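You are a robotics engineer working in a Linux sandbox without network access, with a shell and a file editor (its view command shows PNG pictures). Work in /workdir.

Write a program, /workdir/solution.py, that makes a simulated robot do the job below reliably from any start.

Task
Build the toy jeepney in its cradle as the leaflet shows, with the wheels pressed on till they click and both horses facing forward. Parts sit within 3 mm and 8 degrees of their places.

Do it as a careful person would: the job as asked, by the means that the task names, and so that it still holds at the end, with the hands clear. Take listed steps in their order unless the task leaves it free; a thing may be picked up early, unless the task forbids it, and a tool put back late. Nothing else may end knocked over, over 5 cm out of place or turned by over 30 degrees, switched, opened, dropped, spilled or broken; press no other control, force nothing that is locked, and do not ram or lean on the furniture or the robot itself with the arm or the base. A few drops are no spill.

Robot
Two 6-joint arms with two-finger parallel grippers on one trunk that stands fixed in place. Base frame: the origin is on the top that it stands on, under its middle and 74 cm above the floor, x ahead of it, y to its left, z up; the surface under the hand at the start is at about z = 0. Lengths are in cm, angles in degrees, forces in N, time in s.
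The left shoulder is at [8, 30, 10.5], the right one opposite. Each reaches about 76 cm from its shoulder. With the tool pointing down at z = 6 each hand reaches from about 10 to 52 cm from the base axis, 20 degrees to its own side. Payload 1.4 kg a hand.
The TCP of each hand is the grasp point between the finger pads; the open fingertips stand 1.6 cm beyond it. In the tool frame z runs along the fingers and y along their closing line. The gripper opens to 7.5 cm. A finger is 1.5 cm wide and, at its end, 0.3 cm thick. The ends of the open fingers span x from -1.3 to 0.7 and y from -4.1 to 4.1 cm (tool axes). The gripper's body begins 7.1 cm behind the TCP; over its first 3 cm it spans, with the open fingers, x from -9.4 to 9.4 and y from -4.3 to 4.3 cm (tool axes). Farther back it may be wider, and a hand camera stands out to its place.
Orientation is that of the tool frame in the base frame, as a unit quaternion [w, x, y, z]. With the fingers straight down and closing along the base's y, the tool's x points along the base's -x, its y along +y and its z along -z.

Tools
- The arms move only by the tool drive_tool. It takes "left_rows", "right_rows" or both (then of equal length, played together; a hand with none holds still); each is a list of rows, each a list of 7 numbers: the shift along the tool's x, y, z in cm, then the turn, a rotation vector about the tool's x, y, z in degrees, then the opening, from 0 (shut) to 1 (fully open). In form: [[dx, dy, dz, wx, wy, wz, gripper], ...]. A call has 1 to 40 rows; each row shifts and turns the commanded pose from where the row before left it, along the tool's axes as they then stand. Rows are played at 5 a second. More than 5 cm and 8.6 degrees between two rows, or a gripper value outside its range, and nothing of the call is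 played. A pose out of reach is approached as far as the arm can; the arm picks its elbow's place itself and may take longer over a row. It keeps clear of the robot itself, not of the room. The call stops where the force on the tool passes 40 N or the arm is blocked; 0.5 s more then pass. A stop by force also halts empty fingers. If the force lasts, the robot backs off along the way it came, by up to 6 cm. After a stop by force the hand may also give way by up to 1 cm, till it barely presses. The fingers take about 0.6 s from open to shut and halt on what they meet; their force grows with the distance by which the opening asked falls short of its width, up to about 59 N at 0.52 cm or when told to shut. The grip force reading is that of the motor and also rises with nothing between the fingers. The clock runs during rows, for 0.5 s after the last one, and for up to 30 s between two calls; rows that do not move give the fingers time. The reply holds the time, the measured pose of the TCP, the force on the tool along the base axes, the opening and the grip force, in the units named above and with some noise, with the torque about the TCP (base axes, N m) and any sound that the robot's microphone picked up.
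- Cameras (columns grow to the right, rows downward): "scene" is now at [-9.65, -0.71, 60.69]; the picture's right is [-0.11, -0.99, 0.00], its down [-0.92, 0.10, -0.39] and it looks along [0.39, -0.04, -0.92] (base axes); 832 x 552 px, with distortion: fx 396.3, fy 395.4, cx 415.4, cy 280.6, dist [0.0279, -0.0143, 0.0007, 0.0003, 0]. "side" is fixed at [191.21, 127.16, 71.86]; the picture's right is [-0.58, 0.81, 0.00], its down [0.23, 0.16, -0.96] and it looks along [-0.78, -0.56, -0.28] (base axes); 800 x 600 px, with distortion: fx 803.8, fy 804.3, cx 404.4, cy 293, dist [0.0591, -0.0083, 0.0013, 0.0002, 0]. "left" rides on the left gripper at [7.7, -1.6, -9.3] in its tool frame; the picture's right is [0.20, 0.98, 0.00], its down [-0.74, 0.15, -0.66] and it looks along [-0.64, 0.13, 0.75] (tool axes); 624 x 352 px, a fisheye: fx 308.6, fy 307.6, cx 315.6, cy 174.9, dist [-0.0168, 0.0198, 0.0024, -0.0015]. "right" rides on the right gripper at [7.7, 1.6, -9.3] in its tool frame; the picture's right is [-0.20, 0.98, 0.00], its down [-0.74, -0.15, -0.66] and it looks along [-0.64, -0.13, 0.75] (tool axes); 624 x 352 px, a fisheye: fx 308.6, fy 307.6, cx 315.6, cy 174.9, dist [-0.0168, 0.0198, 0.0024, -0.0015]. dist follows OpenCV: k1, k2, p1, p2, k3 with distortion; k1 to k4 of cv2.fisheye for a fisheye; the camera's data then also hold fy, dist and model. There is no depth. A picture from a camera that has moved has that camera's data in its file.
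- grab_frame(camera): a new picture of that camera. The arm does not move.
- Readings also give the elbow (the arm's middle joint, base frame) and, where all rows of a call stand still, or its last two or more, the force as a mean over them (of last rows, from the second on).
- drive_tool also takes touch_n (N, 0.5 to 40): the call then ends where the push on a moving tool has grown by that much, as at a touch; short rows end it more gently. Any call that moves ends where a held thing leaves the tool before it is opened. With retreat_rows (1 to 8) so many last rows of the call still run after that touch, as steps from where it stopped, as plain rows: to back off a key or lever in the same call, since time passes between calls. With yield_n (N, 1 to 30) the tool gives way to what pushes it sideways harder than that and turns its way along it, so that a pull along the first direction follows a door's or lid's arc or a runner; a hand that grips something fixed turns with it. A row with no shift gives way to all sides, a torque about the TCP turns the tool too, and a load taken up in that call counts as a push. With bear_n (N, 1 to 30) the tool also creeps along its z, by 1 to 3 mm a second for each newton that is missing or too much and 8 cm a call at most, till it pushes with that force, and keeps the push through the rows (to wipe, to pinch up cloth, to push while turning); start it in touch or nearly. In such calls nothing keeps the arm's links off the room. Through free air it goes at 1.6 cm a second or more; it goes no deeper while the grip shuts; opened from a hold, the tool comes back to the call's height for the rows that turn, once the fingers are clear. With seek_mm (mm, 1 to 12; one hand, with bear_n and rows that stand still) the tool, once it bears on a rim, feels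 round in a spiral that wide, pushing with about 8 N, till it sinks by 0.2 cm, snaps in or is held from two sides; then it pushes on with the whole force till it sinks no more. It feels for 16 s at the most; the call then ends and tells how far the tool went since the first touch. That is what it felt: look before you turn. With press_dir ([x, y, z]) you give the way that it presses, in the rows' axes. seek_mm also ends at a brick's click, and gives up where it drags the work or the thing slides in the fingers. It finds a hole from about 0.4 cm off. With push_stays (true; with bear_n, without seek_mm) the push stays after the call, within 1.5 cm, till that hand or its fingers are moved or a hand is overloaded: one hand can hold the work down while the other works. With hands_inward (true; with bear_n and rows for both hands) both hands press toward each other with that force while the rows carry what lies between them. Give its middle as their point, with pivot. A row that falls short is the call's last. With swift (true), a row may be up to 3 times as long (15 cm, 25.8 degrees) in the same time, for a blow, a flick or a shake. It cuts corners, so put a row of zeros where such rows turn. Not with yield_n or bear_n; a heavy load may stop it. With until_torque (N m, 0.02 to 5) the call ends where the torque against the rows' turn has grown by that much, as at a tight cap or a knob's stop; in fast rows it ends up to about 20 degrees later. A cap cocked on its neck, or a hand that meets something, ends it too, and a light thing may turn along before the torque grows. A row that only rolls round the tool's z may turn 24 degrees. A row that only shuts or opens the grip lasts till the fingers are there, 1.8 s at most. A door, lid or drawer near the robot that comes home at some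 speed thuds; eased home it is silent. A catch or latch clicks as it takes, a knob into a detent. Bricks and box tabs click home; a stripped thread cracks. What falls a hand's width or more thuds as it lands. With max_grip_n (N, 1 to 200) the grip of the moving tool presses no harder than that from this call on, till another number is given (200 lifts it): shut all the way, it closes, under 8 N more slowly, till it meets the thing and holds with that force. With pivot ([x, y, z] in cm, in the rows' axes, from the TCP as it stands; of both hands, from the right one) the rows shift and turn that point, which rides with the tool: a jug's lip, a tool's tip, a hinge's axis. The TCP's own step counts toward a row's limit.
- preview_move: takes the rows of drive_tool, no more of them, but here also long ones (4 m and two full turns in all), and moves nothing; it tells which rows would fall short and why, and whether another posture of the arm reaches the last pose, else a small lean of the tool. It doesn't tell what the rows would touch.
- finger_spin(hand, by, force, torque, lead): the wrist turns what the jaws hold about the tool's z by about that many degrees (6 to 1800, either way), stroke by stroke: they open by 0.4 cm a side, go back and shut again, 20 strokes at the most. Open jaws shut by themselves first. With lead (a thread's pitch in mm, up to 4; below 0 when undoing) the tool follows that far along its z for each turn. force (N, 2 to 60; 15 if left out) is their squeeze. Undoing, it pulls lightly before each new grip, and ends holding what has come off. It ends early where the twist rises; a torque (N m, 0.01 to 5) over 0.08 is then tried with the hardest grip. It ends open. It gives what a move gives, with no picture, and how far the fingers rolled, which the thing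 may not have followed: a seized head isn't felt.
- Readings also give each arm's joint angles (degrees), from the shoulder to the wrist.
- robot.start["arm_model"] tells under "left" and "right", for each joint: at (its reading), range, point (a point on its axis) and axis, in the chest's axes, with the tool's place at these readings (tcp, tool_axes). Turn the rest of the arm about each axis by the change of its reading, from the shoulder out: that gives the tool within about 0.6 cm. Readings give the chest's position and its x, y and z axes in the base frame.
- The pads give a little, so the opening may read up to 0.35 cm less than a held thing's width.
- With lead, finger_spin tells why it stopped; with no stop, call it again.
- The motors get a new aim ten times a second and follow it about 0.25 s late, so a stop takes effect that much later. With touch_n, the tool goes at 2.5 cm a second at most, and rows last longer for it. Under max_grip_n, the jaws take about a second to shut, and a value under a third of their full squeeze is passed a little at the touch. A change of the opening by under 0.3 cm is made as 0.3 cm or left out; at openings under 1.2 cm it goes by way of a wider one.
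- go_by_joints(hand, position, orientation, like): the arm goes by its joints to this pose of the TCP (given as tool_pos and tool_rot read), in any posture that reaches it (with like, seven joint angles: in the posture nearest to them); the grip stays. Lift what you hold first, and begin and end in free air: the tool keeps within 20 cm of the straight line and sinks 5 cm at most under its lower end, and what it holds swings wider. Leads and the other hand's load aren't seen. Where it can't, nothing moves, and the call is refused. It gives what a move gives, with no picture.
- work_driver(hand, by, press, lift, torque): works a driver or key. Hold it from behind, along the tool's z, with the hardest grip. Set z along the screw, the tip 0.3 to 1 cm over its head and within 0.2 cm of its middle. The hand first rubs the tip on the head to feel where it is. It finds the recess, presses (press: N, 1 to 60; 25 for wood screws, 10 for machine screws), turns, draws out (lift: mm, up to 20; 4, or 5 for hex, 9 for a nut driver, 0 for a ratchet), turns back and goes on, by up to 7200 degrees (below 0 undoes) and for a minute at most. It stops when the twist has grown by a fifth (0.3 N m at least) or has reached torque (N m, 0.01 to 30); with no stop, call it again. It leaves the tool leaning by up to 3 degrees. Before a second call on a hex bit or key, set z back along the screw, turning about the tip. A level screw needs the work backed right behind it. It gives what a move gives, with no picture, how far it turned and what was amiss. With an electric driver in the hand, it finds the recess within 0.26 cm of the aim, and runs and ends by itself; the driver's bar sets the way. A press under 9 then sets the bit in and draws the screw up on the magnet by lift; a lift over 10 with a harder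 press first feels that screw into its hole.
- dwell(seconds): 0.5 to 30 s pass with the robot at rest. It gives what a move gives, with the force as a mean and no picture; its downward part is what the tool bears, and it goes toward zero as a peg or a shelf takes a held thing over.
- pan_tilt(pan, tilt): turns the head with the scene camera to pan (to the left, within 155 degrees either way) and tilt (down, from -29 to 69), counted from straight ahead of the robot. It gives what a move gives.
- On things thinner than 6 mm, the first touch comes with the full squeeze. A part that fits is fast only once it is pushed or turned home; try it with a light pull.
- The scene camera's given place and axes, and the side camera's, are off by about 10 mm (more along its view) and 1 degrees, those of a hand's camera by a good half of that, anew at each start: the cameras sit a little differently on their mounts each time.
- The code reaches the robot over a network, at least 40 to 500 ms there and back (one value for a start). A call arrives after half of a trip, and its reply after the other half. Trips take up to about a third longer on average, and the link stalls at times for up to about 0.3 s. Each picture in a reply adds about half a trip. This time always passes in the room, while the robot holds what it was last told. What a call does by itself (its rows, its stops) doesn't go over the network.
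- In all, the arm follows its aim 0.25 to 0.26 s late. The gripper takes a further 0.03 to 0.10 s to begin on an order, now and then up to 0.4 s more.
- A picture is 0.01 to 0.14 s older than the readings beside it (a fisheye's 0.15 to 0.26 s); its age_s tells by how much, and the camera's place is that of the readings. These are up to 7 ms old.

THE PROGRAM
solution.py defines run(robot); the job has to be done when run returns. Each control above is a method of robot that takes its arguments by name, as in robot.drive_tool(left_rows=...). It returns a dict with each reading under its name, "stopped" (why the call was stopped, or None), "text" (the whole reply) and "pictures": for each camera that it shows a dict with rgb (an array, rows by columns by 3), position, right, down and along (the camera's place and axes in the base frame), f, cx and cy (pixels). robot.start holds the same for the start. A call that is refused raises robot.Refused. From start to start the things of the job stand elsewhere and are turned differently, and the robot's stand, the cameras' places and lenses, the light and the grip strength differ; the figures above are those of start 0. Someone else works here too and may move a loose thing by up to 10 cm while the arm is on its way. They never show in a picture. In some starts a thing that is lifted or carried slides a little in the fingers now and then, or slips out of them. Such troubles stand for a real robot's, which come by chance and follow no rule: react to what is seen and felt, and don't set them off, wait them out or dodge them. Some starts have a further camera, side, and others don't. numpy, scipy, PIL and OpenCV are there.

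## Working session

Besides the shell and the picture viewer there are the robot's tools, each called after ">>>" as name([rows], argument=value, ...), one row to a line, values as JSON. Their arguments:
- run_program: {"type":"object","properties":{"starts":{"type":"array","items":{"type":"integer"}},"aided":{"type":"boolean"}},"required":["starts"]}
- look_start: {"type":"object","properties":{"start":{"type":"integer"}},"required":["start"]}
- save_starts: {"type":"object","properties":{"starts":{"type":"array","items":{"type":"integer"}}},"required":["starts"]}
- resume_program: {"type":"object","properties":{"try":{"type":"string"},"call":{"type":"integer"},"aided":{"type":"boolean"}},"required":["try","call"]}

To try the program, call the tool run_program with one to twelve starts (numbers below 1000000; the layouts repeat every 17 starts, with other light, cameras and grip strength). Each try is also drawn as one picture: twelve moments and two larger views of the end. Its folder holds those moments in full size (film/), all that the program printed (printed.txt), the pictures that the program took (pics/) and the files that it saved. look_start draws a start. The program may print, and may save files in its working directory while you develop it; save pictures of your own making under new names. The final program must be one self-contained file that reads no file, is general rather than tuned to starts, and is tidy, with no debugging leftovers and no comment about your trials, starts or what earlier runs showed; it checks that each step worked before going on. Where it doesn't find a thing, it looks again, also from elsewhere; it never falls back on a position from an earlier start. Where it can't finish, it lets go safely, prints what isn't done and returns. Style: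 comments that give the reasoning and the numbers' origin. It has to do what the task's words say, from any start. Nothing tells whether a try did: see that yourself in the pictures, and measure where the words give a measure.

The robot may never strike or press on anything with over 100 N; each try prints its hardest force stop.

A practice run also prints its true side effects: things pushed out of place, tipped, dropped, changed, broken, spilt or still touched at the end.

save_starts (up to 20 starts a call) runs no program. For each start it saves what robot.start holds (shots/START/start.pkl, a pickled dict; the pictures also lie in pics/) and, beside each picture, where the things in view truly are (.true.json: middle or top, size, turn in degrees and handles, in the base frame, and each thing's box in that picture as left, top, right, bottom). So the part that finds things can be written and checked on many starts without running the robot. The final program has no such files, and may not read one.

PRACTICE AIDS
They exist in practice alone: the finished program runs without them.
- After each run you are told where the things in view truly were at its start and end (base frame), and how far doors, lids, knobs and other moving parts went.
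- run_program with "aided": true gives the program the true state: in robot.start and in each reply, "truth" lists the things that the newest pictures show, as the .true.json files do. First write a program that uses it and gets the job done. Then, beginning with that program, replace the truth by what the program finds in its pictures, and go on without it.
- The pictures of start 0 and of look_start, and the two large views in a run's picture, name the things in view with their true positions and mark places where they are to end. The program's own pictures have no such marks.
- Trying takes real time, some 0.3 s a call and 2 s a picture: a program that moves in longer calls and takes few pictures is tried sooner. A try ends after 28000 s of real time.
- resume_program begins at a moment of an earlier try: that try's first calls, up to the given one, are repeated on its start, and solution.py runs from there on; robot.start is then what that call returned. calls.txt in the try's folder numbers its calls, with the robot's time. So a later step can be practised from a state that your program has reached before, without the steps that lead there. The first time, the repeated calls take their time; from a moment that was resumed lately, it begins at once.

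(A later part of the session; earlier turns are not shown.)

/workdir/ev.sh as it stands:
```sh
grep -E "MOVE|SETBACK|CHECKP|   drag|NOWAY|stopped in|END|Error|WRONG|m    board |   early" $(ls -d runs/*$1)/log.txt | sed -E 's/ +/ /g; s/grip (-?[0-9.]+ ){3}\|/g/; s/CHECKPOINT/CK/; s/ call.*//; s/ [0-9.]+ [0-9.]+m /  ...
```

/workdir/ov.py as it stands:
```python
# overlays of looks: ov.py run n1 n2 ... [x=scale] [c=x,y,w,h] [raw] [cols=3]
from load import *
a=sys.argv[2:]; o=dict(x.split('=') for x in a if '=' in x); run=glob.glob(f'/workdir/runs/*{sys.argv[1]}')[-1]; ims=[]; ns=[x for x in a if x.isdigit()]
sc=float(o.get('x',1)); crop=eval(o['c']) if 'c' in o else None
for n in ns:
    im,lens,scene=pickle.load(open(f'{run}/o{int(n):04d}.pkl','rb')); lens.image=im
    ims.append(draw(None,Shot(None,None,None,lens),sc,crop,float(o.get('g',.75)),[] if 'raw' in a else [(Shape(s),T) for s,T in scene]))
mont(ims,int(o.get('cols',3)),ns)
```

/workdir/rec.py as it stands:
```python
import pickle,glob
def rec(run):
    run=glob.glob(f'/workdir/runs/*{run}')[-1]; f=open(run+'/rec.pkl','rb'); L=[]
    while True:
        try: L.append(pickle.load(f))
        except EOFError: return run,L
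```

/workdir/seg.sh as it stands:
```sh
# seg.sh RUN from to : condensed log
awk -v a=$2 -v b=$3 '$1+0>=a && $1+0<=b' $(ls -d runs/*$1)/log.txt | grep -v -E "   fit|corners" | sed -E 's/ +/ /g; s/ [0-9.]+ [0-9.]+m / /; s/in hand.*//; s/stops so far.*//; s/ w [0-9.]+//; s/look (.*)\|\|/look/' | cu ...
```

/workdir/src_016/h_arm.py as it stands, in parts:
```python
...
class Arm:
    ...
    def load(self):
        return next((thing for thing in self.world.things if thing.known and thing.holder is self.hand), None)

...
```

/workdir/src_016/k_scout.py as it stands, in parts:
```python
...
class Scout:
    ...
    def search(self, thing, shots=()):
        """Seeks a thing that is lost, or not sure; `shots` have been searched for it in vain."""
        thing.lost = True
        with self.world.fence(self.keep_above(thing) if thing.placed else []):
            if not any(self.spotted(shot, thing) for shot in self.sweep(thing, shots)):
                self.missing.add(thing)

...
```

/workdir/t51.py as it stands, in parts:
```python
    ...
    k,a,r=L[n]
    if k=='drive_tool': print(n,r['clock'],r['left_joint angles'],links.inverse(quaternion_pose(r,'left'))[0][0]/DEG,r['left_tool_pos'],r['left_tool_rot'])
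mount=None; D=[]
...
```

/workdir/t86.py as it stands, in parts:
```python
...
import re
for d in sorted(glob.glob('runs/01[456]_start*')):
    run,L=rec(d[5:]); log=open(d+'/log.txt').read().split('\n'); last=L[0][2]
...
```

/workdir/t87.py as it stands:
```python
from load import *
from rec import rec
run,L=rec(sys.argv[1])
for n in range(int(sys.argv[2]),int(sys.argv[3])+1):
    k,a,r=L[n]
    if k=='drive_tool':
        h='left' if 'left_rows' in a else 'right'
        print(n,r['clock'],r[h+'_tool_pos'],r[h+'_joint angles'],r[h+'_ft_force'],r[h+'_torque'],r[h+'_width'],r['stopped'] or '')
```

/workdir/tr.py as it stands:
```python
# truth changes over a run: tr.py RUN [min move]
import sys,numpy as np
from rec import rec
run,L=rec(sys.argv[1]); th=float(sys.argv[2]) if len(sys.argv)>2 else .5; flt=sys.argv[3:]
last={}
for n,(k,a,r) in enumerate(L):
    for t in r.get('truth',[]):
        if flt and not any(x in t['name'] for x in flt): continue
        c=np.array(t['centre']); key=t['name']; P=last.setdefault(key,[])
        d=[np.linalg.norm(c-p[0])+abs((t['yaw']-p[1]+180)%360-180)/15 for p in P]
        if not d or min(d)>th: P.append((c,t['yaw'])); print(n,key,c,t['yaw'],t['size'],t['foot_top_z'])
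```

```bash
cd /workdir && export OMP_NUM_THREADS=1 OPENBLAS_NUM_THREADS=1 && bash ev.sh 016_start105; python t87.py 016_start105 68 80; python - <<'E'
from rec import rec
run,L=rec('016_start105')
for n in (70,72,73,76):
    t=L[n][2]['text'].split('\n'); print(n,[x for x in t if not x.startswith(('left_','right_','chest','clock'))])
E
SRC=src_016 python ov.py 016_start105 69 71 74 cols=2;  bash seg.sh 016_start105 76 100 150
```

```text
[0] 27 wheel L 0.6 >chassis;[1] 48 windscreen L 10.9 >table; 54 board 5.28 0.78 -25.00 -10.00 1.09 -50.00 -10.00 2.58 0.00 0.00; 67 wheel L 3.5 >chassis; 72 ! the arm was stopped; 72 wheel L 12.3 >left board; 91 wheel L 7.3 >chassis;[2] 114 wheel L 0.6 >chassis;[3] 136 wheel L 1.2 >chassis;[4] 155 drag 7.58 78.97 27.98 3.10 -8.77 -2.04 0.00 0.27 -0.36 3.10 1.25 2.31 -1.67; 166 bench L 13.0 sk 9 -0 1 >table; 187 bench L 1.1 >chassis;[5] 211 drag 6.98 77.21 47.73 2.80 -7.98 -4.17 0.00 -1.93 0.99 2.82 0.86 2.03 1.11; 224 bench L 9.6 >table; 244 bench L 1.1 >chassis;[6] 267 windscreen L 0.3 >chassis;[7] 292 bonnet L 0.5 >chassis;[8] 312 early sign 0.08 0.08; 312 early horse 0.00 0.00; 312 early horse 3.01 inf; 312 horse L 11.6 >table; 333 panel L 0.5 >chassis;[9] 356 panel L 2.5 sk -8 0 3 >chassis;[10] 385 roof R 5.7 >table; 405 roof L 0.7 >chassis;[11] 429 sign L 1.2 >roof;[12] 450 horse L 0.9 >bonnet;[13] 470 horse L 0.2 >bonnet;[14]END real 4226.8202867507935 cpu 445.89965858;
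68 179.7 [51.16, 27.59, 6.33] [0.2, 54.7, 0.0, 38.3, 85.1, 88.8, 26.2] [-10.3, 0.0, -2.3] [0.02, -0.05, 0.04] 5.54 
70 181.8 [52.29, 27.46, 5.87] [0.3, 57.4, 0.0, 34.3, 85.1, 88.9, 26.3] [-12.0, 0.1, -4.4] [-0.02, -0.4, -0.01] 5.54 
72 183.7 [51.1, 27.47, 5.64] [0.3, 56.1, 0.0, 37.5, 85.6, 88.8, 26.5] [8.5, 0.1, 0.1] [0.0, -0.26, -0.01] 5.54 
73 216.3 [48.66, 24.96, 7.68] [14.1, 30.8, 0.0, 77.5, 57.9, 117.0, 32.2] [5.2, -2.2, 1.4] [0.0, 0.05, -0.05] 5.54 
75 218.3 [49.46, 24.97, 7.67] [14.0, 30.8, 0.0, 77.8, 55.7, 117.7, 32.3] [3.7, -2.1, 1.0] [-0.02, 0.04, 0.0] 5.54 
76 219.9 [50.22, 26.03, 5.91] [12.6, 31.7, 0.0, 80.8, 50.5, 118.0, 31.4] [-1.1, -1.3, 1.2] [-0.01, 0.05, 0.01] 5.54 
78 221.6 [50.28, 26.25, 5.61] [12.3, 31.9, 0.0, 81.1, 49.8, 117.7, 30.3] [0.6, 0.0, 2.4] [0.03, 0.01, 0.05] 5.54 
79 223.3 [50.87, 27.09, 3.8] [10.9, 33.9, 0.0, 82.1, 46.7, 117.1, 29.2] [-0.7, -0.4, 2.0] [0.03, 0.01, 0.05] 5.54 
80 225.1 [50.9, 27.04, 3.73] [11.0, 34.0, 0.0, 82.1, 46.7, 117.1, 29.2] [-6.1, 1.5, 1.7] [-0.09, -0.04, 0.0] 4.25 
70 ["left joints allow a turn about the tool's z of: [0.0, -90.0]"]
72 ['left hand out of reach, approached as far as the arm can: row 2 (row 2: joint 4 at its end (1 is at the shoulder); short by 0.5 cm and 2.0 degrees)', "left joints allow a turn about the tool's z of: [10.0, -90.0]"]
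73 ["left joints allow a turn about the tool's z of: [150.0, -80.0]"]
76 ["left joints allow a turn about the tool's z of: [150.0, -80.0]"]
 76 l rows 4 lag -0.47 -0.34 0.73 | 0.4 -1.7 -0.4 F -1 -1 1 
 77 look true -4.1 10.5 3.0 yaw -20 err -0.01 0.01 -0.03
 78 l rows 2 lag -0.40 -0.38 0.65 | 0.5 -1.3 -0.5 F 1 0 2 
 79 l rows 5 lag -0.44 -0.40 0.74 | 0.6 -1.5 -0.5 F -1 -0 2 
 80 l rows 2 lag -0.46 -0.33 0.69 | 0.5 -1.5 -0.5 F -6 2 2 
 80 gripped 4.25 of 4.36 off 0.04 -0.02 -0.03 | -0.0 0.2 -0.0
 81 l rows 4 lag -0.59 -0.20 0.33 | 0.7 -1.5 -0.5 F 1 0 -3 
 82 look true -4.1 10.5 4.0 yaw -19 err -0.02 -0.02 0.02
 83 l rows 5 lag -0.56 -0.34 0.63 | 1.0 -1.8 -0.4 F 3 0 0 
 84 look true -13.0 12.9 5.9 yaw 152 err 0.00 -0.12 -0.04
 85 l rows 5 lag -0.39 -0.28 0.82 | 1.0 -1.7 -0.3 F -1 0 2 
 86 look true -12.2 13.5 4.4 yaw 164 err 0.00 -0.08 -0.02
 87 l rows 2 lag -0.46 -0.32 0.88 | 1.0 -1.8 -0.2 F 0 -1 2 
 87 hover 0.23 -0.08 1.04 | 0.0 -0.1 0.1 
 88 l rows 7 lag -0.47 -0.31 0.89 | 0.9 -1.8 -0.0 F 0 -0 2 
 88 peck 0.07 -0.01 0.27 | -0.0 -0.2 0.1 aim 0.00 0.00 0.00 
 89 l rows 3 lag -0.48 -0.30 0.93 | 0.7 -1.7 -0.0 F 3 0 5 
 89 seated 0.01 -0.03 -0.02 | 0.1 -0.2 -0.2 
 89 seated 0.01 -0.03 -0.02 | 0.1 -0.2 -0.2 
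 90 l rows 8 lag -0.33 -0.17 0.64 | 0.4 -1.6 -0.3 F 1 2 -3 
 91 look true -12.3 13.4 3.0 yaw 160 err -0.02 0.02 -0.04
 91 LEFT wheel 0.02 0.00 -0.02 | -1.1 -0.2 0.3
 91 MOVE wheel left cost 7.3 grip 0.23 0.05 0.87 | 119.3 -119.3 -15.7 skew 0 0 0 to chassis
 92 l rows 7 lag -0.57 -0.20 0.57 | 0.7 -1.1 0.2 F -0 0 1 
 93 look true -12.3 13.4 3.0 yaw 160 err -0.03 -0.01 -0.02
 94 l rows 3 lag -0.58 -0.22 0.48 | 0.7 -1.2 0.1 F -8 -1 -2 
 95 l rows 4 lag -0.76 -0.38 0.30 | 0.9 -1.9 0.2 F 6 1 0 
 96 look true -12.3 13.4 3.0 yaw 160 err -0.02 -0.01 -0.02
 97 l rows 2 lag -0.74 -0.35 0.30 | 0.8 -1.8 0.1 F 9 2 1 
 98 l rows 5 lag -0.79 -0.36 0.34 | 0.7 -1.8 0.0 F 6 1 1 
 99 l rows 2 lag -0.78 -0.30 0.45 | 0.7 -1.8 -0.1 F 2 0 0 
 99 gripped 4.21 of 4.36 off 0.03 -0.03 -0.15 | 0.1 -0.1 0.2
 100 l rows 5 lag -0.58 -0.28 0.43 | 0.6 -1.2 0.0 F -6 -1 -2 
```

View /workdir/v/m.jpg

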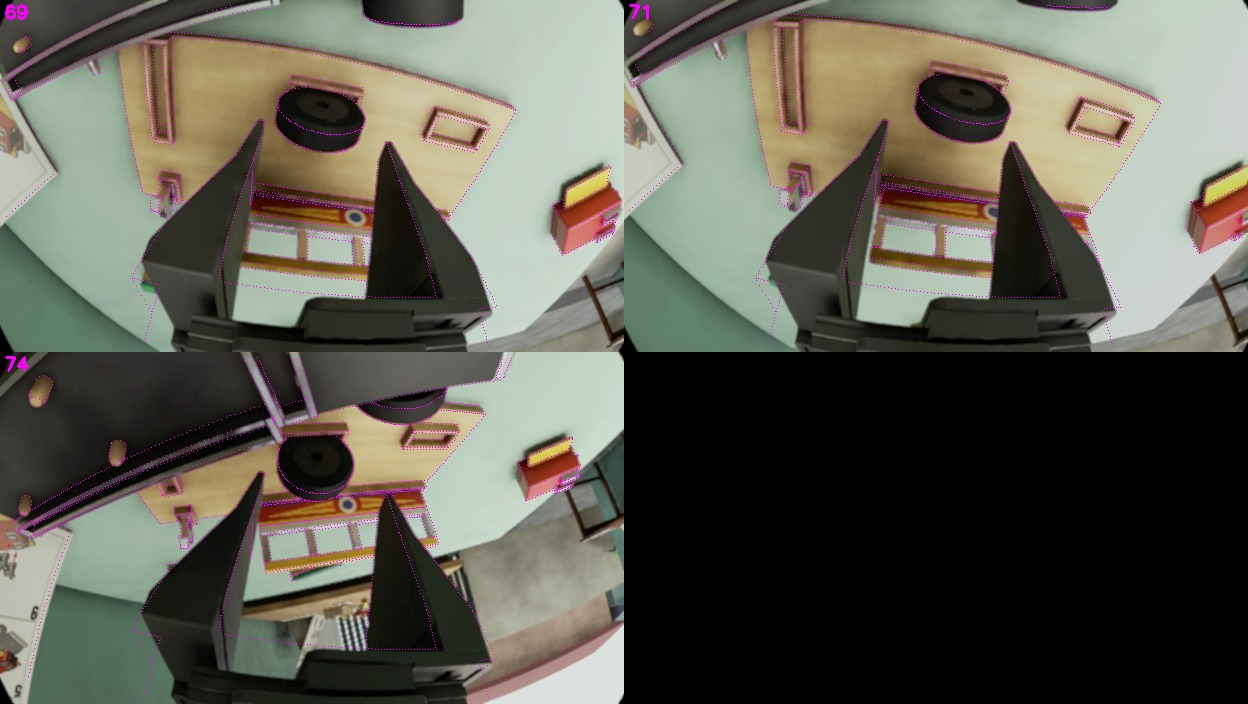

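```bash
cd /workdir && export OMP_NUM_THREADS=1 OPENBLAS_NUM_THREADS=1; cat > t89.py <<'E'
from devrun import *
from rec import rec
import re,devrun
class P: pass
for d in sorted(glob.glob('runs/01[456]_start*')):
    run,L=rec(d[5:]); cks=sorted(glob.glob(d+'/ck_*.pkl'),key=os.path.getmtime)
    try:
        B=pickle.load(open(cks[-1],'rb')); B=B[0] if isinstance(B,tuple) else B; b=B.left.hand.errors[:6]/DEG
    except Exception as e: b=str(e)[:30]
    J=np.array([r['left_joint angles'] for k,a,r in L if k=='drive_tool'])
    print(d[5:],'bias',b,'pitch max',J[:,4].max(),'roll',J[:,6].min(),J[:,6].max())
    for n,(k,a,r) in enumerate(L):
        m=re.search(r'(\w+) hand out of reach.*?\((.*)\)',r.get('text',''))
        if m: print('     ',n,r[m[1]+'_joint angles'],m[2][:150].replace(' (1 is at the shoulder)',''))
E
python t89.py
```

```text
014_start68 bias [ 2.2  -0.41  0.05  1.9  -1.95 -1.05] pitch max 87.6 roll -110.8 101.7
      172 [85.7, 31.1, 0.0, 72.3, 71.4, 91.3, -41.7] row 12: the arm would meet the other arm; short by 0.9 cm and 2.0 degrees
      174 [85.7, 31.1, 0.0, 72.3, 71.4, 91.3, -41.7] row 1: the arm would meet the other arm; short by 0.7 cm and 2.0 degrees
      175 [85.7, 31.1, 0.0, 72.4, 71.4, 91.3, -41.7] row 1: the arm would meet the other arm; short by 0.7 cm and 2.0 degrees
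      176 [85.7, 31.1, 0.0, 72.4, 71.4, 91.3, -41.7] row 1: the arm would meet the other arm; short by 0.7 cm and 2.0 degrees
      177 [85.7, 31.1, 0.0, 72.4, 71.4, 91.3, -41.7] row 1: the arm would meet the other arm; short by 0.8 cm and 2.0 degrees
      179 [85.7, 31.1, 0.0, 72.4, 71.4, 91.3, -41.8] row 1: the arm would meet the other arm; short by 0.7 cm and 2.0 degrees
      180 [85.7, 31.1, 0.0, 72.4, 71.4, 91.3, -41.8] row 1: the arm would meet the other arm; short by 0.8 cm and 2.0 degrees
      181 [85.7, 31.1, 0.0, 72.4, 71.4, 91.3, -41.8] row 1: the arm would meet the other arm; short by 0.7 cm and 2.0 degrees
      182 [85.7, 31.1, 0.0, 72.4, 71.4, 91.3, -41.8] row 1: the arm would meet the other arm; short by 0.7 cm and 1.0 degrees
      183 [85.7, 31.1, 0.0, 72.4, 71.4, 91.3, -41.8] row 1: the arm would meet the other arm; short by 0.8 cm and 2.0 degrees
      186 [86.2, 29.4, 0.0, 70.8, 75.6, 90.8, -42.3] row 14: the arm would meet the other arm; short by 0.7 cm and 1.0 degrees
      187 [86.2, 29.4, 0.0, 70.8, 75.6, 90.8, -42.3] row 1: the arm would meet the other arm; short by 0.9 cm and 2.0 degrees
      188 [86.2, 29.4, 0.0, 70.8, 75.6, 90.8, -42.3] row 1: the arm would meet the other arm; short by 0.9 cm and 2.0 degrees
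      189 [86.3, 29.4, 0.0, 71.5, 75.1, 91.0, -42.4] row 1: the arm would meet the other arm; short by 0.8 cm and 1.0 degrees
      191 [86.3, 29.4, 0.0, 71.5, 75.1, 90.9, -42.4] row 1: the arm would meet the other arm; short by 0.9 cm and 1.0 degrees
      207 [81.0, 47.1, 0.0, 44.4, 85.6, 91.7, -52.8] row 4: the arm would meet the other arm; short by 0.9 cm and 0.0 degrees
      209 [81.1, 47.5, 0.0, 44.1, 85.7, 91.8, -52.5] row 1: the arm would meet the other arm; short by 0.7 cm and 1.0 degrees
      210 [81.1, 47.5, 0.0, 44.2, 85.7, 91.8, -52.5] row 1: the arm would meet the other arm; short by 0.7 cm and 0.0 degrees
      211 [81.1, 47.6, 0.0, 44.1, 85.7, 91.8, -52.5] row 1: the arm would meet the other arm; short by 0.6 cm and 0.0 degrees
      212 [81.1, 47.6, 0.0, 44.0, 85.7, 91.8, -52.5] row 1: the arm would meet the other arm; short by 0.8 cm and 0.0 degrees
      214 [81.1, 47.6, 0.0, 44.0, 85.7, 91.8, -52.5] row 1: the arm would meet the other arm; short by 0.8 cm and 0.0 degrees
      215 [81.1, 47.6, 0.0, 44.0, 85.7, 91.8, -52.5] row 1: the arm would meet the other arm; short by 0.8 cm and 0.0 degrees
      216 [81.1, 47.6, 0.0, 44.0, 85.7, 91.8, -52.5] row 1: the arm would meet the other arm; short by 0.8 cm and 0.0 degrees
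      217 [81.1, 47.6, 0.0, 44.0, 85.7, 91.8, -52.5] row 1: the arm would meet the other arm; short by 0.7 cm and 0.0 degrees
      218 [81.1, 47.6, 0.0, 44.0, 85.7, 91.8, -52.5] row 1: the arm would meet the other arm; short by 1.0 cm and 1.0 degrees
      219 [79.4, 38.2, 0.0, 47.0, 87.6, 90.2, -54.9] row 2: joint 4 at its end; short by 2.2 cm and 1.0 degrees
014_start70 bias [ 0.01 -0.07 -0.9   0.92 -0.59 -0.76] pitch max 83.5 roll -115.9 113.9
014_start71 bias [-0.59  0.14 -0.09  2.15  0.76 -0.04] pitch max 87.4 roll -110.8 117.1
      183 [-2.2, 78.8, 0.0, 20.1, 20.3, 89.2, 88.9] row 1: the arm is stretched; short by 1.0 cm and 0.0 degrees
      334 [-29.5, -7.2, 0.0, 130.3, 79.7, 91.0, -10.8] row 21: the arm would meet the robot's body; short by 0.3 cm and 3.0 degrees
      335 [-35.4, 0.9, 0.0, 121.9, 87.4, 77.0, 1.0] row 5: joint 4 at its end; short by 1.4 cm and 6.0 degrees
014_start72 bias [-0.86  0.02 -0.31 -0.36  1.24 -1.61] pitch max 85.3 roll -111.7 100.5
      186 [-49.1, -40.1, 0.0, 161.6, 19.5, 54.2, -37.1] row 5: the arm would meet the robot's body; short by 0.7 cm and 0.0 degrees
014_start73 bias [ 0.18 -0.02 -0.42  0.27 -0.86 -2.23] pitch max 86.7 roll -111.0 115.3
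014_start76 bias [ 0.45 -0.19 -0.42 -0.72  0.15  0.32] pitch max 87.6 roll -111.5 95.0
014_start77 bias [-1.44  0.56 -0.78  0.45  1.89  0.04] pitch max 87.4 roll -109.0 99.8
014_start78 bias [-0.88 -0.35  0.1   0.37 -0.25  2.42] pitch max 88.1 roll -98.4 99.3
014_start79 bias [-0.59 -0.19  0.32  0.34  0.58 -0.88] pitch max 82.2 roll -114.2 110.1
014_start81 bias [ 0.35  0.07  0.07 -0.66 -0.03  4.64] pitch max 85.4 roll -108.7 104.2
014_start82 bias [-0.48 -0.13 -0.74  1.9   0.26  1.31] pitch max 85.9 roll -104.7 101.2
014_start84 bias [-0.83  0.11  0.04  1.21  1.29  1.83] pitch max 83.2 roll -115.6 103.8
015_start100 bias [-0.1  -0.48 -0.09 -0.95 -0.45 -2.79] pitch max 87.4 roll -113.8 104.7
015_start101 bias [ 0.07 -0.01  0.24  1.2   1.25  1.74] pitch max 84.1 roll -115.9 107.5
015_start85 bias [ 0.55 -0.56 -0.06  1.88 -1.99 -1.09] pitch max 86.4 roll -110.4 102.2
015_start87 bias [ 0.62 -0.2  -0.74  0.91 -0.63 -0.69] pitch max 87.7 roll -115.6 113.3
015_start88 bias [ 0.22  0.11 -0.09  1.98  0.81 -0.06] pitch max 85.5 roll -112.0 100.7
      75 [0.3, 56.5, 0.0, 36.5, 85.5, 88.5, 26.4] row 2: joint 4 at its end; short by 0.6 cm and 2.0 degrees
015_start89 bias [-0.6   0.07 -0.19 -0.38  1.24 -1.43] pitch max 87.4 roll -113.5 102.9
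015_start93 bias [-0.58 -0.28  0.22 -0.91  0.19  0.26] pitch max 87.5 roll -112.4 99.3
015_start94 bias [-1.12  0.25 -0.62  0.4   1.87 -0.11] pitch max 84.8 roll -110.8 103.3
      516 [59.1, -12.9, 0.0, 108.9, 80.1, 94.0, 2.2] row 1: the arm would meet the other arm; short by 0.8 cm and 2.0 degrees
015_start95 bias [-0.22 -0.62  0.18  0.22 -0.27  2.42] pitch max 84.9 roll -95.3 102.2
015_start97 bias [-0.4  -0.55  0.08 -1.    0.58 -1.38] pitch max 87.2 roll -95.6 116.6
      96 [30.4, -29.8, 0.0, 144.9, 67.3, 90.3, -61.3] row 1: the arm would meet the robot's body; short by 0.5 cm and 0.0 degrees
      98 [30.4, -29.8, 0.0, 144.9, 67.3, 90.3, -61.3] row 1: the arm would meet the robot's body; short by 0.9 cm and 1.0 degrees
      101 [29.5, -30.0, 0.0, 145.1, 67.2, 89.9, -62.6] row 2: the arm would meet the robot's body; short by 0.5 cm and 0.0 degrees
      103 [29.5, -30.0, 0.0, 145.1, 67.2, 89.9, -62.6] row 1: the arm would meet the robot's body; short by 0.9 cm and 0.0 degrees
      124 [30.5, -30.6, 0.0, 142.6, 70.4, 88.7, -61.6] row 36: the arm would meet the robot's body; short by 0.5 cm and 0.0 degrees
      151 [26.3, -31.0, 0.0, 147.0, 65.9, 90.3, -65.3] row 1: the arm would meet the robot's body; short by 0.5 cm and 1.0 degrees
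      153 [26.3, -31.0, 0.0, 147.0, 65.9, 90.3, -65.3] row 1: the arm would meet the robot's body; short by 0.5 cm and 0.0 degrees
      154 [26.3, -31.0, 0.0, 147.0, 65.9, 90.3, -65.3] row 1: the arm would meet the robot's body; short by 0.6 cm and 1.0 degrees
      156 [26.3, -31.0, 0.0, 147.0, 65.9, 90.3, -65.3] row 1: the arm would meet the robot's body; short by 0.5 cm and 0.0 degrees
      157 [26.3, -31.0, 0.0, 147.0, 65.9, 90.3, -65.3] row 1: the arm would meet the robot's body; short by 0.5 cm and 1.0 degrees
      161 [27.0, -30.8, 0.0, 146.8, 66.1, 90.3, -65.0] row 1: the arm would meet the robot's body; short by 0.3 cm and 0.0 degrees
      162 [27.0, -30.8, 0.0, 146.7, 66.1, 90.3, -65.0] row 1: the arm would meet the robot's body; short by 0.5 cm and 4.0 degrees
      201 [19.2, -32.7, 0.0, 144.5, 68.2, 79.7, -71.5] row 4: the arm would meet the robot's body; short by 0.5 cm and 1.0 degrees
      344 [-23.7, -37.8, 0.0, 134.3, 75.6, 85.5, -24.4] row 3: the arm would meet the robot's body; short by 0.5 cm and 0.0 degrees
      346 [-23.7, -37.8, 0.0, 134.4, 75.6, 85.5, -24.4] row 1: the arm would meet the robot's body; short by 0.6 cm and 0.0 degrees
      349 [-24.0, -37.4, 0.0, 134.2, 75.6, 85.5, -24.2] row 6: the arm would meet the robot's body; short by 0.6 cm and 0.0 degrees
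      351 [-24.0, -37.4, 0.0, 134.2, 75.6, 85.5, -24.2] row 1: the arm would meet the robot's body; short by 0.6 cm and 0.0 degrees
015_start98 bias [-0.16 -0.03  0.1  -0.67  0.03  4.67] pitch max 86.5 roll -108.4 114.9
015_start99 bias [-0.52 -0.38 -0.23  1.84  0.22  1.14] pitch max 87.0 roll -115.9 111.2
016_start102 bias [ 2.33 -0.74 -0.16  2.02 -1.97 -1.2 ] pitch max 83.0 roll -110.5 93.8
      386 [11.8, -21.1, 0.0, 141.3, 60.3, 78.6, -38.3] row 4: the arm would meet the robot's body; short by 0.4 cm and 0.0 degrees
016_start103 bias [-3.11 -0.51  0.15  3.82  2.74 -2.65] pitch max 86.1 roll -95.2 107.7
016_start105 bias [-0.67 -0.22 -0.08  1.98  0.79 -0.12] pitch max 85.6 roll -108.7 115.8
      72 [0.3, 56.1, 0.0, 37.5, 85.6, 88.8, 26.5] row 2: joint 4 at its end; short by 0.5 cm and 2.0 degrees
016_start107 bias [ 0.98 -0.49  0.15  0.18 -0.94 -2.14] pitch max 84.4 roll -111.0 114.9
016_start108 bias [-1.46 -0.45 -0.19  2.35  1.7   0.36] pitch max 84.3 roll -112.5 112.0
016_start109 bias [ 0.32  0.23 -0.44  3.99  0.76 -7.21] pitch max 84.9 roll -106.2 93.0
016_start111 bias [-1.22  0.36 -0.9   0.33  1.91 -0.2 ] pitch max 86.5 roll -109.8 98.8
016_start112 bias [-0.68 -0.47 -0.2   0.35 -0.3   2.39] pitch max 84.5 roll -97.3 96.3
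016_start113 bias [ 0.08 -0.21  0.09  0.33  0.59 -0.94] pitch max 83.8 roll -102.9 110.8
016_start114 bias [-0.35 -0.31 -0.27 -0.72  0.56 -1.44] pitch max 87.2 roll -101.9 114.5
016_start115 bias [ 0.68 -0.07  0.1  -0.63 -0.01  4.6 ] pitch max 85.6 roll -108.9 114.0
016_start118 bias [-0.12  0.16 -0.12  1.17  1.29  1.74] pitch max 85.5 roll -115.8 100.8
```

```bash
cd /workdir && export OMP_NUM_THREADS=1 OPENBLAS_NUM_THREADS=1 && cat endpose.py | head -40; for r in 102 103 105 109 111 112 113 114 115 118; do echo -n "$r: "; awk '/CHECKPOINT 14/{f=1} f' runs/016_start$r/log.txt | grep -E "look" | sed -E 's/.*\|\| true//; s/ err.*//' | uniq | tr '\n' ';'; echo; done; cat /tmp/glides.txt | wc -l
```

```text
# endpose.py RUNPREFIX : last seen true poses in the chassis frame (aided runs)
import sys,glob,numpy as np,pickle
for d in sorted(glob.glob(f'runs/{sys.argv[1]}*')):
    fh=open(d+'/rec.pkl','rb'); last={}; hist=[]; n=0
    while True:
        try: k,a,r=pickle.load(fh)
        except Exception: break
        for t in r.get('truth',[]):
            if 'chassis' in t['name']: ch=t
        for t in r.get('truth',[]):
            if 'winds' in t['name'] and n>20:
                y=np.radians(ch['yaw']); R=np.array([[np.cos(y),np.sin(y)],[-np.sin(y),np.cos(y)]]); p=R@(np.array(t['centre'][:2])-ch['centre'][:2])
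                if abs(p[1])<1 and t['centre'][2]<8.05 and t['centre'][2]>7.5 and (not hist or abs(hist[-1][1]-p[0])>0.15): hist.append((n,round(p[0],1)))
        n+=1
    print(d[5:],' '.join(f'{a}:{b}' for a,b in hist))
102:  -8.8 0.1 6.8 yaw 0; 3.3 -0.1 11.9 yaw 0; -3.8 0.1 12.9 yaw 179; -10.7 -1.4 10.0 yaw 0; -10.8 1.7 10.0 yaw -1;
103:  -8.8 0.1 6.8 yaw 0; 3.3 0.0 11.9 yaw -1; -3.8 0.2 12.9 yaw -1; -10.7 -1.5 10.0 yaw 0; -10.7 1.7 10.0 yaw 0;
105:  -8.8 0.0 6.8 yaw 0; 3.2 0.0 11.9 yaw -1; -4.0 0.2 12.9 yaw 0; -10.8 -1.5 10.0 yaw -1; -10.8 1.7 10.0 yaw -1;
109:  -8.7 0.1 6.8 yaw 0; 3.4 0.1 11.9 yaw 0; -3.6 0.0 12.9 yaw 0; -10.6 -1.5 10.0 yaw 0; -10.6 1.6 10.0 yaw 0;
111:  -8.7 -0.1 6.8 yaw 0; 3.4 0.1 11.9 yaw 0; -3.7 0.1 12.9 yaw 180; -10.7 -1.7 10.0 yaw -1; -10.7 1.5 10.0 yaw 0;
112:  -8.7 0.1 6.8 yaw 0; 3.3 0.0 11.9 yaw 0; -3.8 0.2 12.9 yaw -181; -10.7 -1.6 10.0 yaw -1; -10.8 1.6 10.0 yaw -1;
113:  -8.7 0.1 6.8 yaw -1; 3.2 0.0 11.9 yaw 0; -3.9 0.1 12.9 yaw 180; -10.7 -1.4 10.0 yaw -1; -10.6 1.7 10.0 yaw -1;
114:  -8.7 -0.1 6.8 yaw 0; 3.4 0.2 11.9 yaw 0; -3.7 0.0 12.9 yaw 180; -10.7 -1.6 10.0 yaw 0; -10.7 1.5 10.0 yaw 0;
115:  -8.8 -0.1 6.8 yaw 0; 3.2 0.1 11.9 yaw 0; -3.8 0.0 12.9 yaw 180; -10.7 -1.7 10.0 yaw 0; -10.8 1.5 10.0 yaw 1;
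118:  -8.8 -0.1 6.8 yaw 0; 3.3 -0.1 11.9 yaw 0; -3.7 -0.1 12.9 yaw 180; -10.7 -1.7 10.0 yaw 0; -10.7 1.6 10.0 yaw 0;
27
```

```bash
cd /workdir && export OMP_NUM_THREADS=1 OPENBLAS_NUM_THREADS=1 && python tr.py 016_start115 0.5 sign | head -5; python tr.py 016_start108 0.5 bench | head -8;  python tr.py 016_start113 0.5 bench | head -8; for r in 102 103 109 111 112 113; do echo $r; bash ev.sh 016_start$r | sed -E 's/early [a-z]+ [0-9.inf]+ [0-9.inf]+;//g; s/drag [-0-9. ]+/drag/g; s/ [0-9]+ +[0-9]+ / /g; s/>chassis//g' | cut -c1-900; done; wc -l /tmp/glides.txt
```

```text
0 route sign [25.7 24.4  0.4] 152.0 [0.7, 5.2, 2.6] [0.0, 0.7]
366 route sign [25.5 24.4  0.4] 118.0 [0.7, 5.2, 2.6] [0.0, 0.7]
367 route sign [25.6 24.4  1.8] 134.0 [0.7, 5.2, 2.6] [1.4, 2.2]
369 route sign [28.8 41.6  3.1] 118.0 [0.7, 5.2, 2.6] [2.7, 3.5]
371 route sign [28.2 41.4  1.5] 115.0 [0.7, 5.2, 2.6] [1.1, 1.9]
0 toy bench [70.7 27.1  1.1] 8.0 [10.0, 1.6, 2.2] [0.0, 2.2]
0 toy bench [55.1 49.6  1.1] 39.0 [10.0, 1.6, 2.2] [0.0, 2.2]
113 toy bench [55.2 49.7  2.6] 39.0 [10.0, 1.6, 2.2] [1.4, 3.7]
115 toy bench [38.7  8.3  9. ] -44.0 [10.0, 1.6, 2.2] [7.9, 10.2]
117 toy bench [38.9  7.9  6.9] -44.0 [10.0, 1.6, 2.2] [5.8, 8.0]
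122 toy bench [38.8  8.   6.4] -44.0 [10.0, 1.6, 2.2] [5.3, 7.5]
125 toy bench [38.9  8.1  5.9] -44.0 [10.0, 1.6, 2.2] [4.8, 7.0]
129 toy bench [74.9 29.   1.1] 8.0 [10.0, 1.6, 2.2] [0.0, 2.2]
0 toy bench [62.9 42.3  1.1] -86.0 [10.0, 1.6, 2.2] [0.0, 2.2]
0 toy bench [67.7 56.8  1.1] 67.0 [10.0, 1.6, 2.2] [0.0, 2.2]
114 toy bench [63.  42.4  2.7] -86.0 [10.0, 1.6, 2.2] [1.4, 4.0]
116 toy bench [42.3 11.8  8.7] 136.0 [10.0, 1.6, 2.2] [7.6, 9.9]
118 toy bench [42.4 11.7  7.3] 136.0 [10.0, 1.6, 2.2] [6.1, 8.5]
120 toy bench [42.4 11.6  6.8] 136.0 [10.0, 1.6, 2.2] [5.7, 7.9]
123 toy bench [42.3 11.6  6.3] 136.0 [10.0, 1.6, 2.2] [5.2, 7.4]
146 toy bench [67.8 56.8  1.1] 46.0 [10.0, 1.6, 2.2] [0.0, 2.2]
102
[0] 30 wheel L 0.5 ;[1] 53 wheel L 2.0 ;[2] 74 wheel L 0.6 ;[3] 94 wheel L 3.0 ;[4] 127 bench L 2.4 ;[5] 147 bench L 5.1 sk -3 ;[6] 171 windscreen L 0.7 ; 177 board 0.08 ;[7] 187 bonnet L 1.2 ;[8] sign L 5.5 >table;  232 panel R 2.2 ; 263 ! the panel does not sit right; 263 panel L 0.4 ;[9] 282 panel L 0.5 ;[10] 315 roof R 6.0 >table; 336 roof L 0.5 ;[11] 361 sign R 1.0 >roof;[12] 381 horse R 4.7 sk -8 >bonnet; 387 ! something is in the way of the horse; 387 horse L 4.9 sk -7 >bonnet;[13] 411 horse L 0.2 >bonnet;[14]END real 4006.2642493247986 cpu 363.595574441;
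103
[0] 18 wheel L 3.2 ;[1] 40 wheel L 0.9 ;[2] 60 wheel L 0.5 ;[3] 81 sign L 5.0 >table; 99 wheel L 0.9 ;[4] 120 bench L 0.2 ;[5] 144 bench L 0.6 ;[6] 162 windscreen L 0.2 ; 168 board 0.00 ;[7] 180 bonnet L 7.8 >table; 201 bonnet L 0.8 ;[8]  panel L 0.1 ;[9] 239 panel L 0.1 ;[10] 266 roof L 4.7 sk 0 -0 20 ;[11] 286 sign L 1.4 >roof;[12] 306 horse L 0.3 >bonnet;[13] 325 horse L 0.3 >bonnet;[14]END real 2967.412417650223 cpu 240.92074788;
109
[0] 26 wheel L 0.5 ;[1] 45 wheel L 0.9 ;[2] 67 wheel L 0.5 ;[3] 86 wheel L 0.9 ;[4] 108 bench L 1.7 ;[5] 125 bench L 0.3 ;[6] 147 windscreen L 0.1 ; 154 board 0.01 ;[7] 170 bonnet L 5.5 >table; 190 bonnet L 0.5 ;[8]  panel L 0.1 ;[9] 230 panel L 0.1 ;[10] 263 roof R 5.1 >table; 284 roof L 0.1 ;[11] 311 sign L 1.6 >roof;[12] 330 horse L 0.2 >bonnet;[13] 348 horse L 0.2 >bonnet;[14]END real 3325.831313610077 cpu 259.3762947;
111
[0] 20 wheel L 0.6 ;[1] 39 bench L 5.4 >table; 58 wheel L 3.1 ;[2] 77 wheel L 0.9 ;[3] 95 wheel L 0.9 ;[4] 119 bench L 0.6 ;[5] 141 bench L 5.1 sk -8 ;[6] 161 windscreen L 2.3 ; 168 board 1.09 ;[7] 181 drag; 194 bonnet L 6.0 ;[8]  panel L 0.5 ;[9] 236 panel L 1.7 ;[10] 268 roof R 5.5 >table; 289 roof L 0.5 ;NOWAY L [-72.57 33.19 79.72 49.49 5.42 -24.83] [-15.37 27.7 61.9 72.74 -11.54 27.36] clear;NOWAY L [-72.57 33.19 79.72 49.49 5.42 -24.83] [-15.37 27.7 61.9 72.74 -11.54 27.36] clear;[11] 313 sign L 1.3 >roof;[12] 346 horse L 0.2 >bonnet;[13] 369 horse L 4.8 sk -4 >bonnet;[14]END real 3474.178389310837 cpu 276.379252981;
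112
[0] 21 wheel L 0.5 ;[1] 42 wheel L 0.9 ;[2] 63 wheel L 0.5 ;[3] 84 sign L 5.0 >table; 103 wheel L 0.9 ;[4] 123 bench L 4.2 sk -3 ;[5] 143 bench L 4.5 sk -3 ; 145 ! the bench is not where it was; 148 bench L 1.6 ;[6] 168 windscreen L 0.6 ; 174 board 0.19 ;[7] 187 bonnet L 1.0 ;[8]  panel L 0.1 ;[9] 225 panel L 0.1 ;[10] 252 roof R 5.2 >table; 273 roof L 0.2 ;[11] 300 sign L 1.7 >roof;[12] 320 horse L 0.5 >bonnet;[13] 340 horse L 0.5 >bonnet;[14]END real 3156.7912681102753 cpu 254.160363301;
113
[0] 21 wheel L 0.5 ;[1] 41 wheel L 2.5 ;[2] 65 wheel L 0.5 ;[3] 86 wheel L 0.9 ;[4] 107 bench L 6.4 sk -5 ;[5] 128 bench L 11.6 sk 8 -0 6 >table; 134 ! the bench is not where it was; 137 bench L 12.4 sk 13 >table; 158 bench L 0.6 ;[6] 180 windscreen L 2.0 ; 188 board 1.12 ;[7] 200 bonnet L 9.2 sk -4 >table; 217 bonnet L 0.5 ;[8]  panel L 0.2 ;[9] 264 panel L 0.5 ;[10] 291 roof L 0.8 ;NOWAY L [-74.34 42.61 62.52 55.81 -10.85 26.57] [-21.02 15.24 78.68 67.19 -8.63 22.58] cle;[11] 319 sign L 1.4 >roof;[12] 342 horse L 0.2 >bonnet;[13] 368 horse L 4.8 sk -4 >bonnet; 403 ! the horse does not sit right; 403 horse L 4.3 >bonnet;[14]END real 3611.7030189037323 cpu 282.950534937;
47 /tmp/glides.txt
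```

```bash
cd /workdir; ls src; wc -l src/*; ps aux | grep python | head; wc -l /tmp/glides.txt
```

```text
a_geom.py
b_kit.py
c_vision.py
d_arm.py
e_belief.py
f_world.py
g_plan.py
h_arm.py
i_grips.py
j_planner.py
k_scout.py
m_seat.py
n_builder.py
   178 src/a_geom.py
   140 src/b_kit.py
   296 src/c_vision.py
    75 src/d_arm.py
   184 src/e_belief.py
   210 src/f_world.py
   153 src/g_plan.py
   172 src/h_arm.py
   125 src/i_grips.py
   264 src/j_planner.py
   238 src/k_scout.py
   134 src/m_seat.py
   433 src/n_builder.py
  2602 total
agent    17095  0.0  0.0   4320  2660 ?        S    04:23   0:00 grep python
51 /tmp/glides.txt
```

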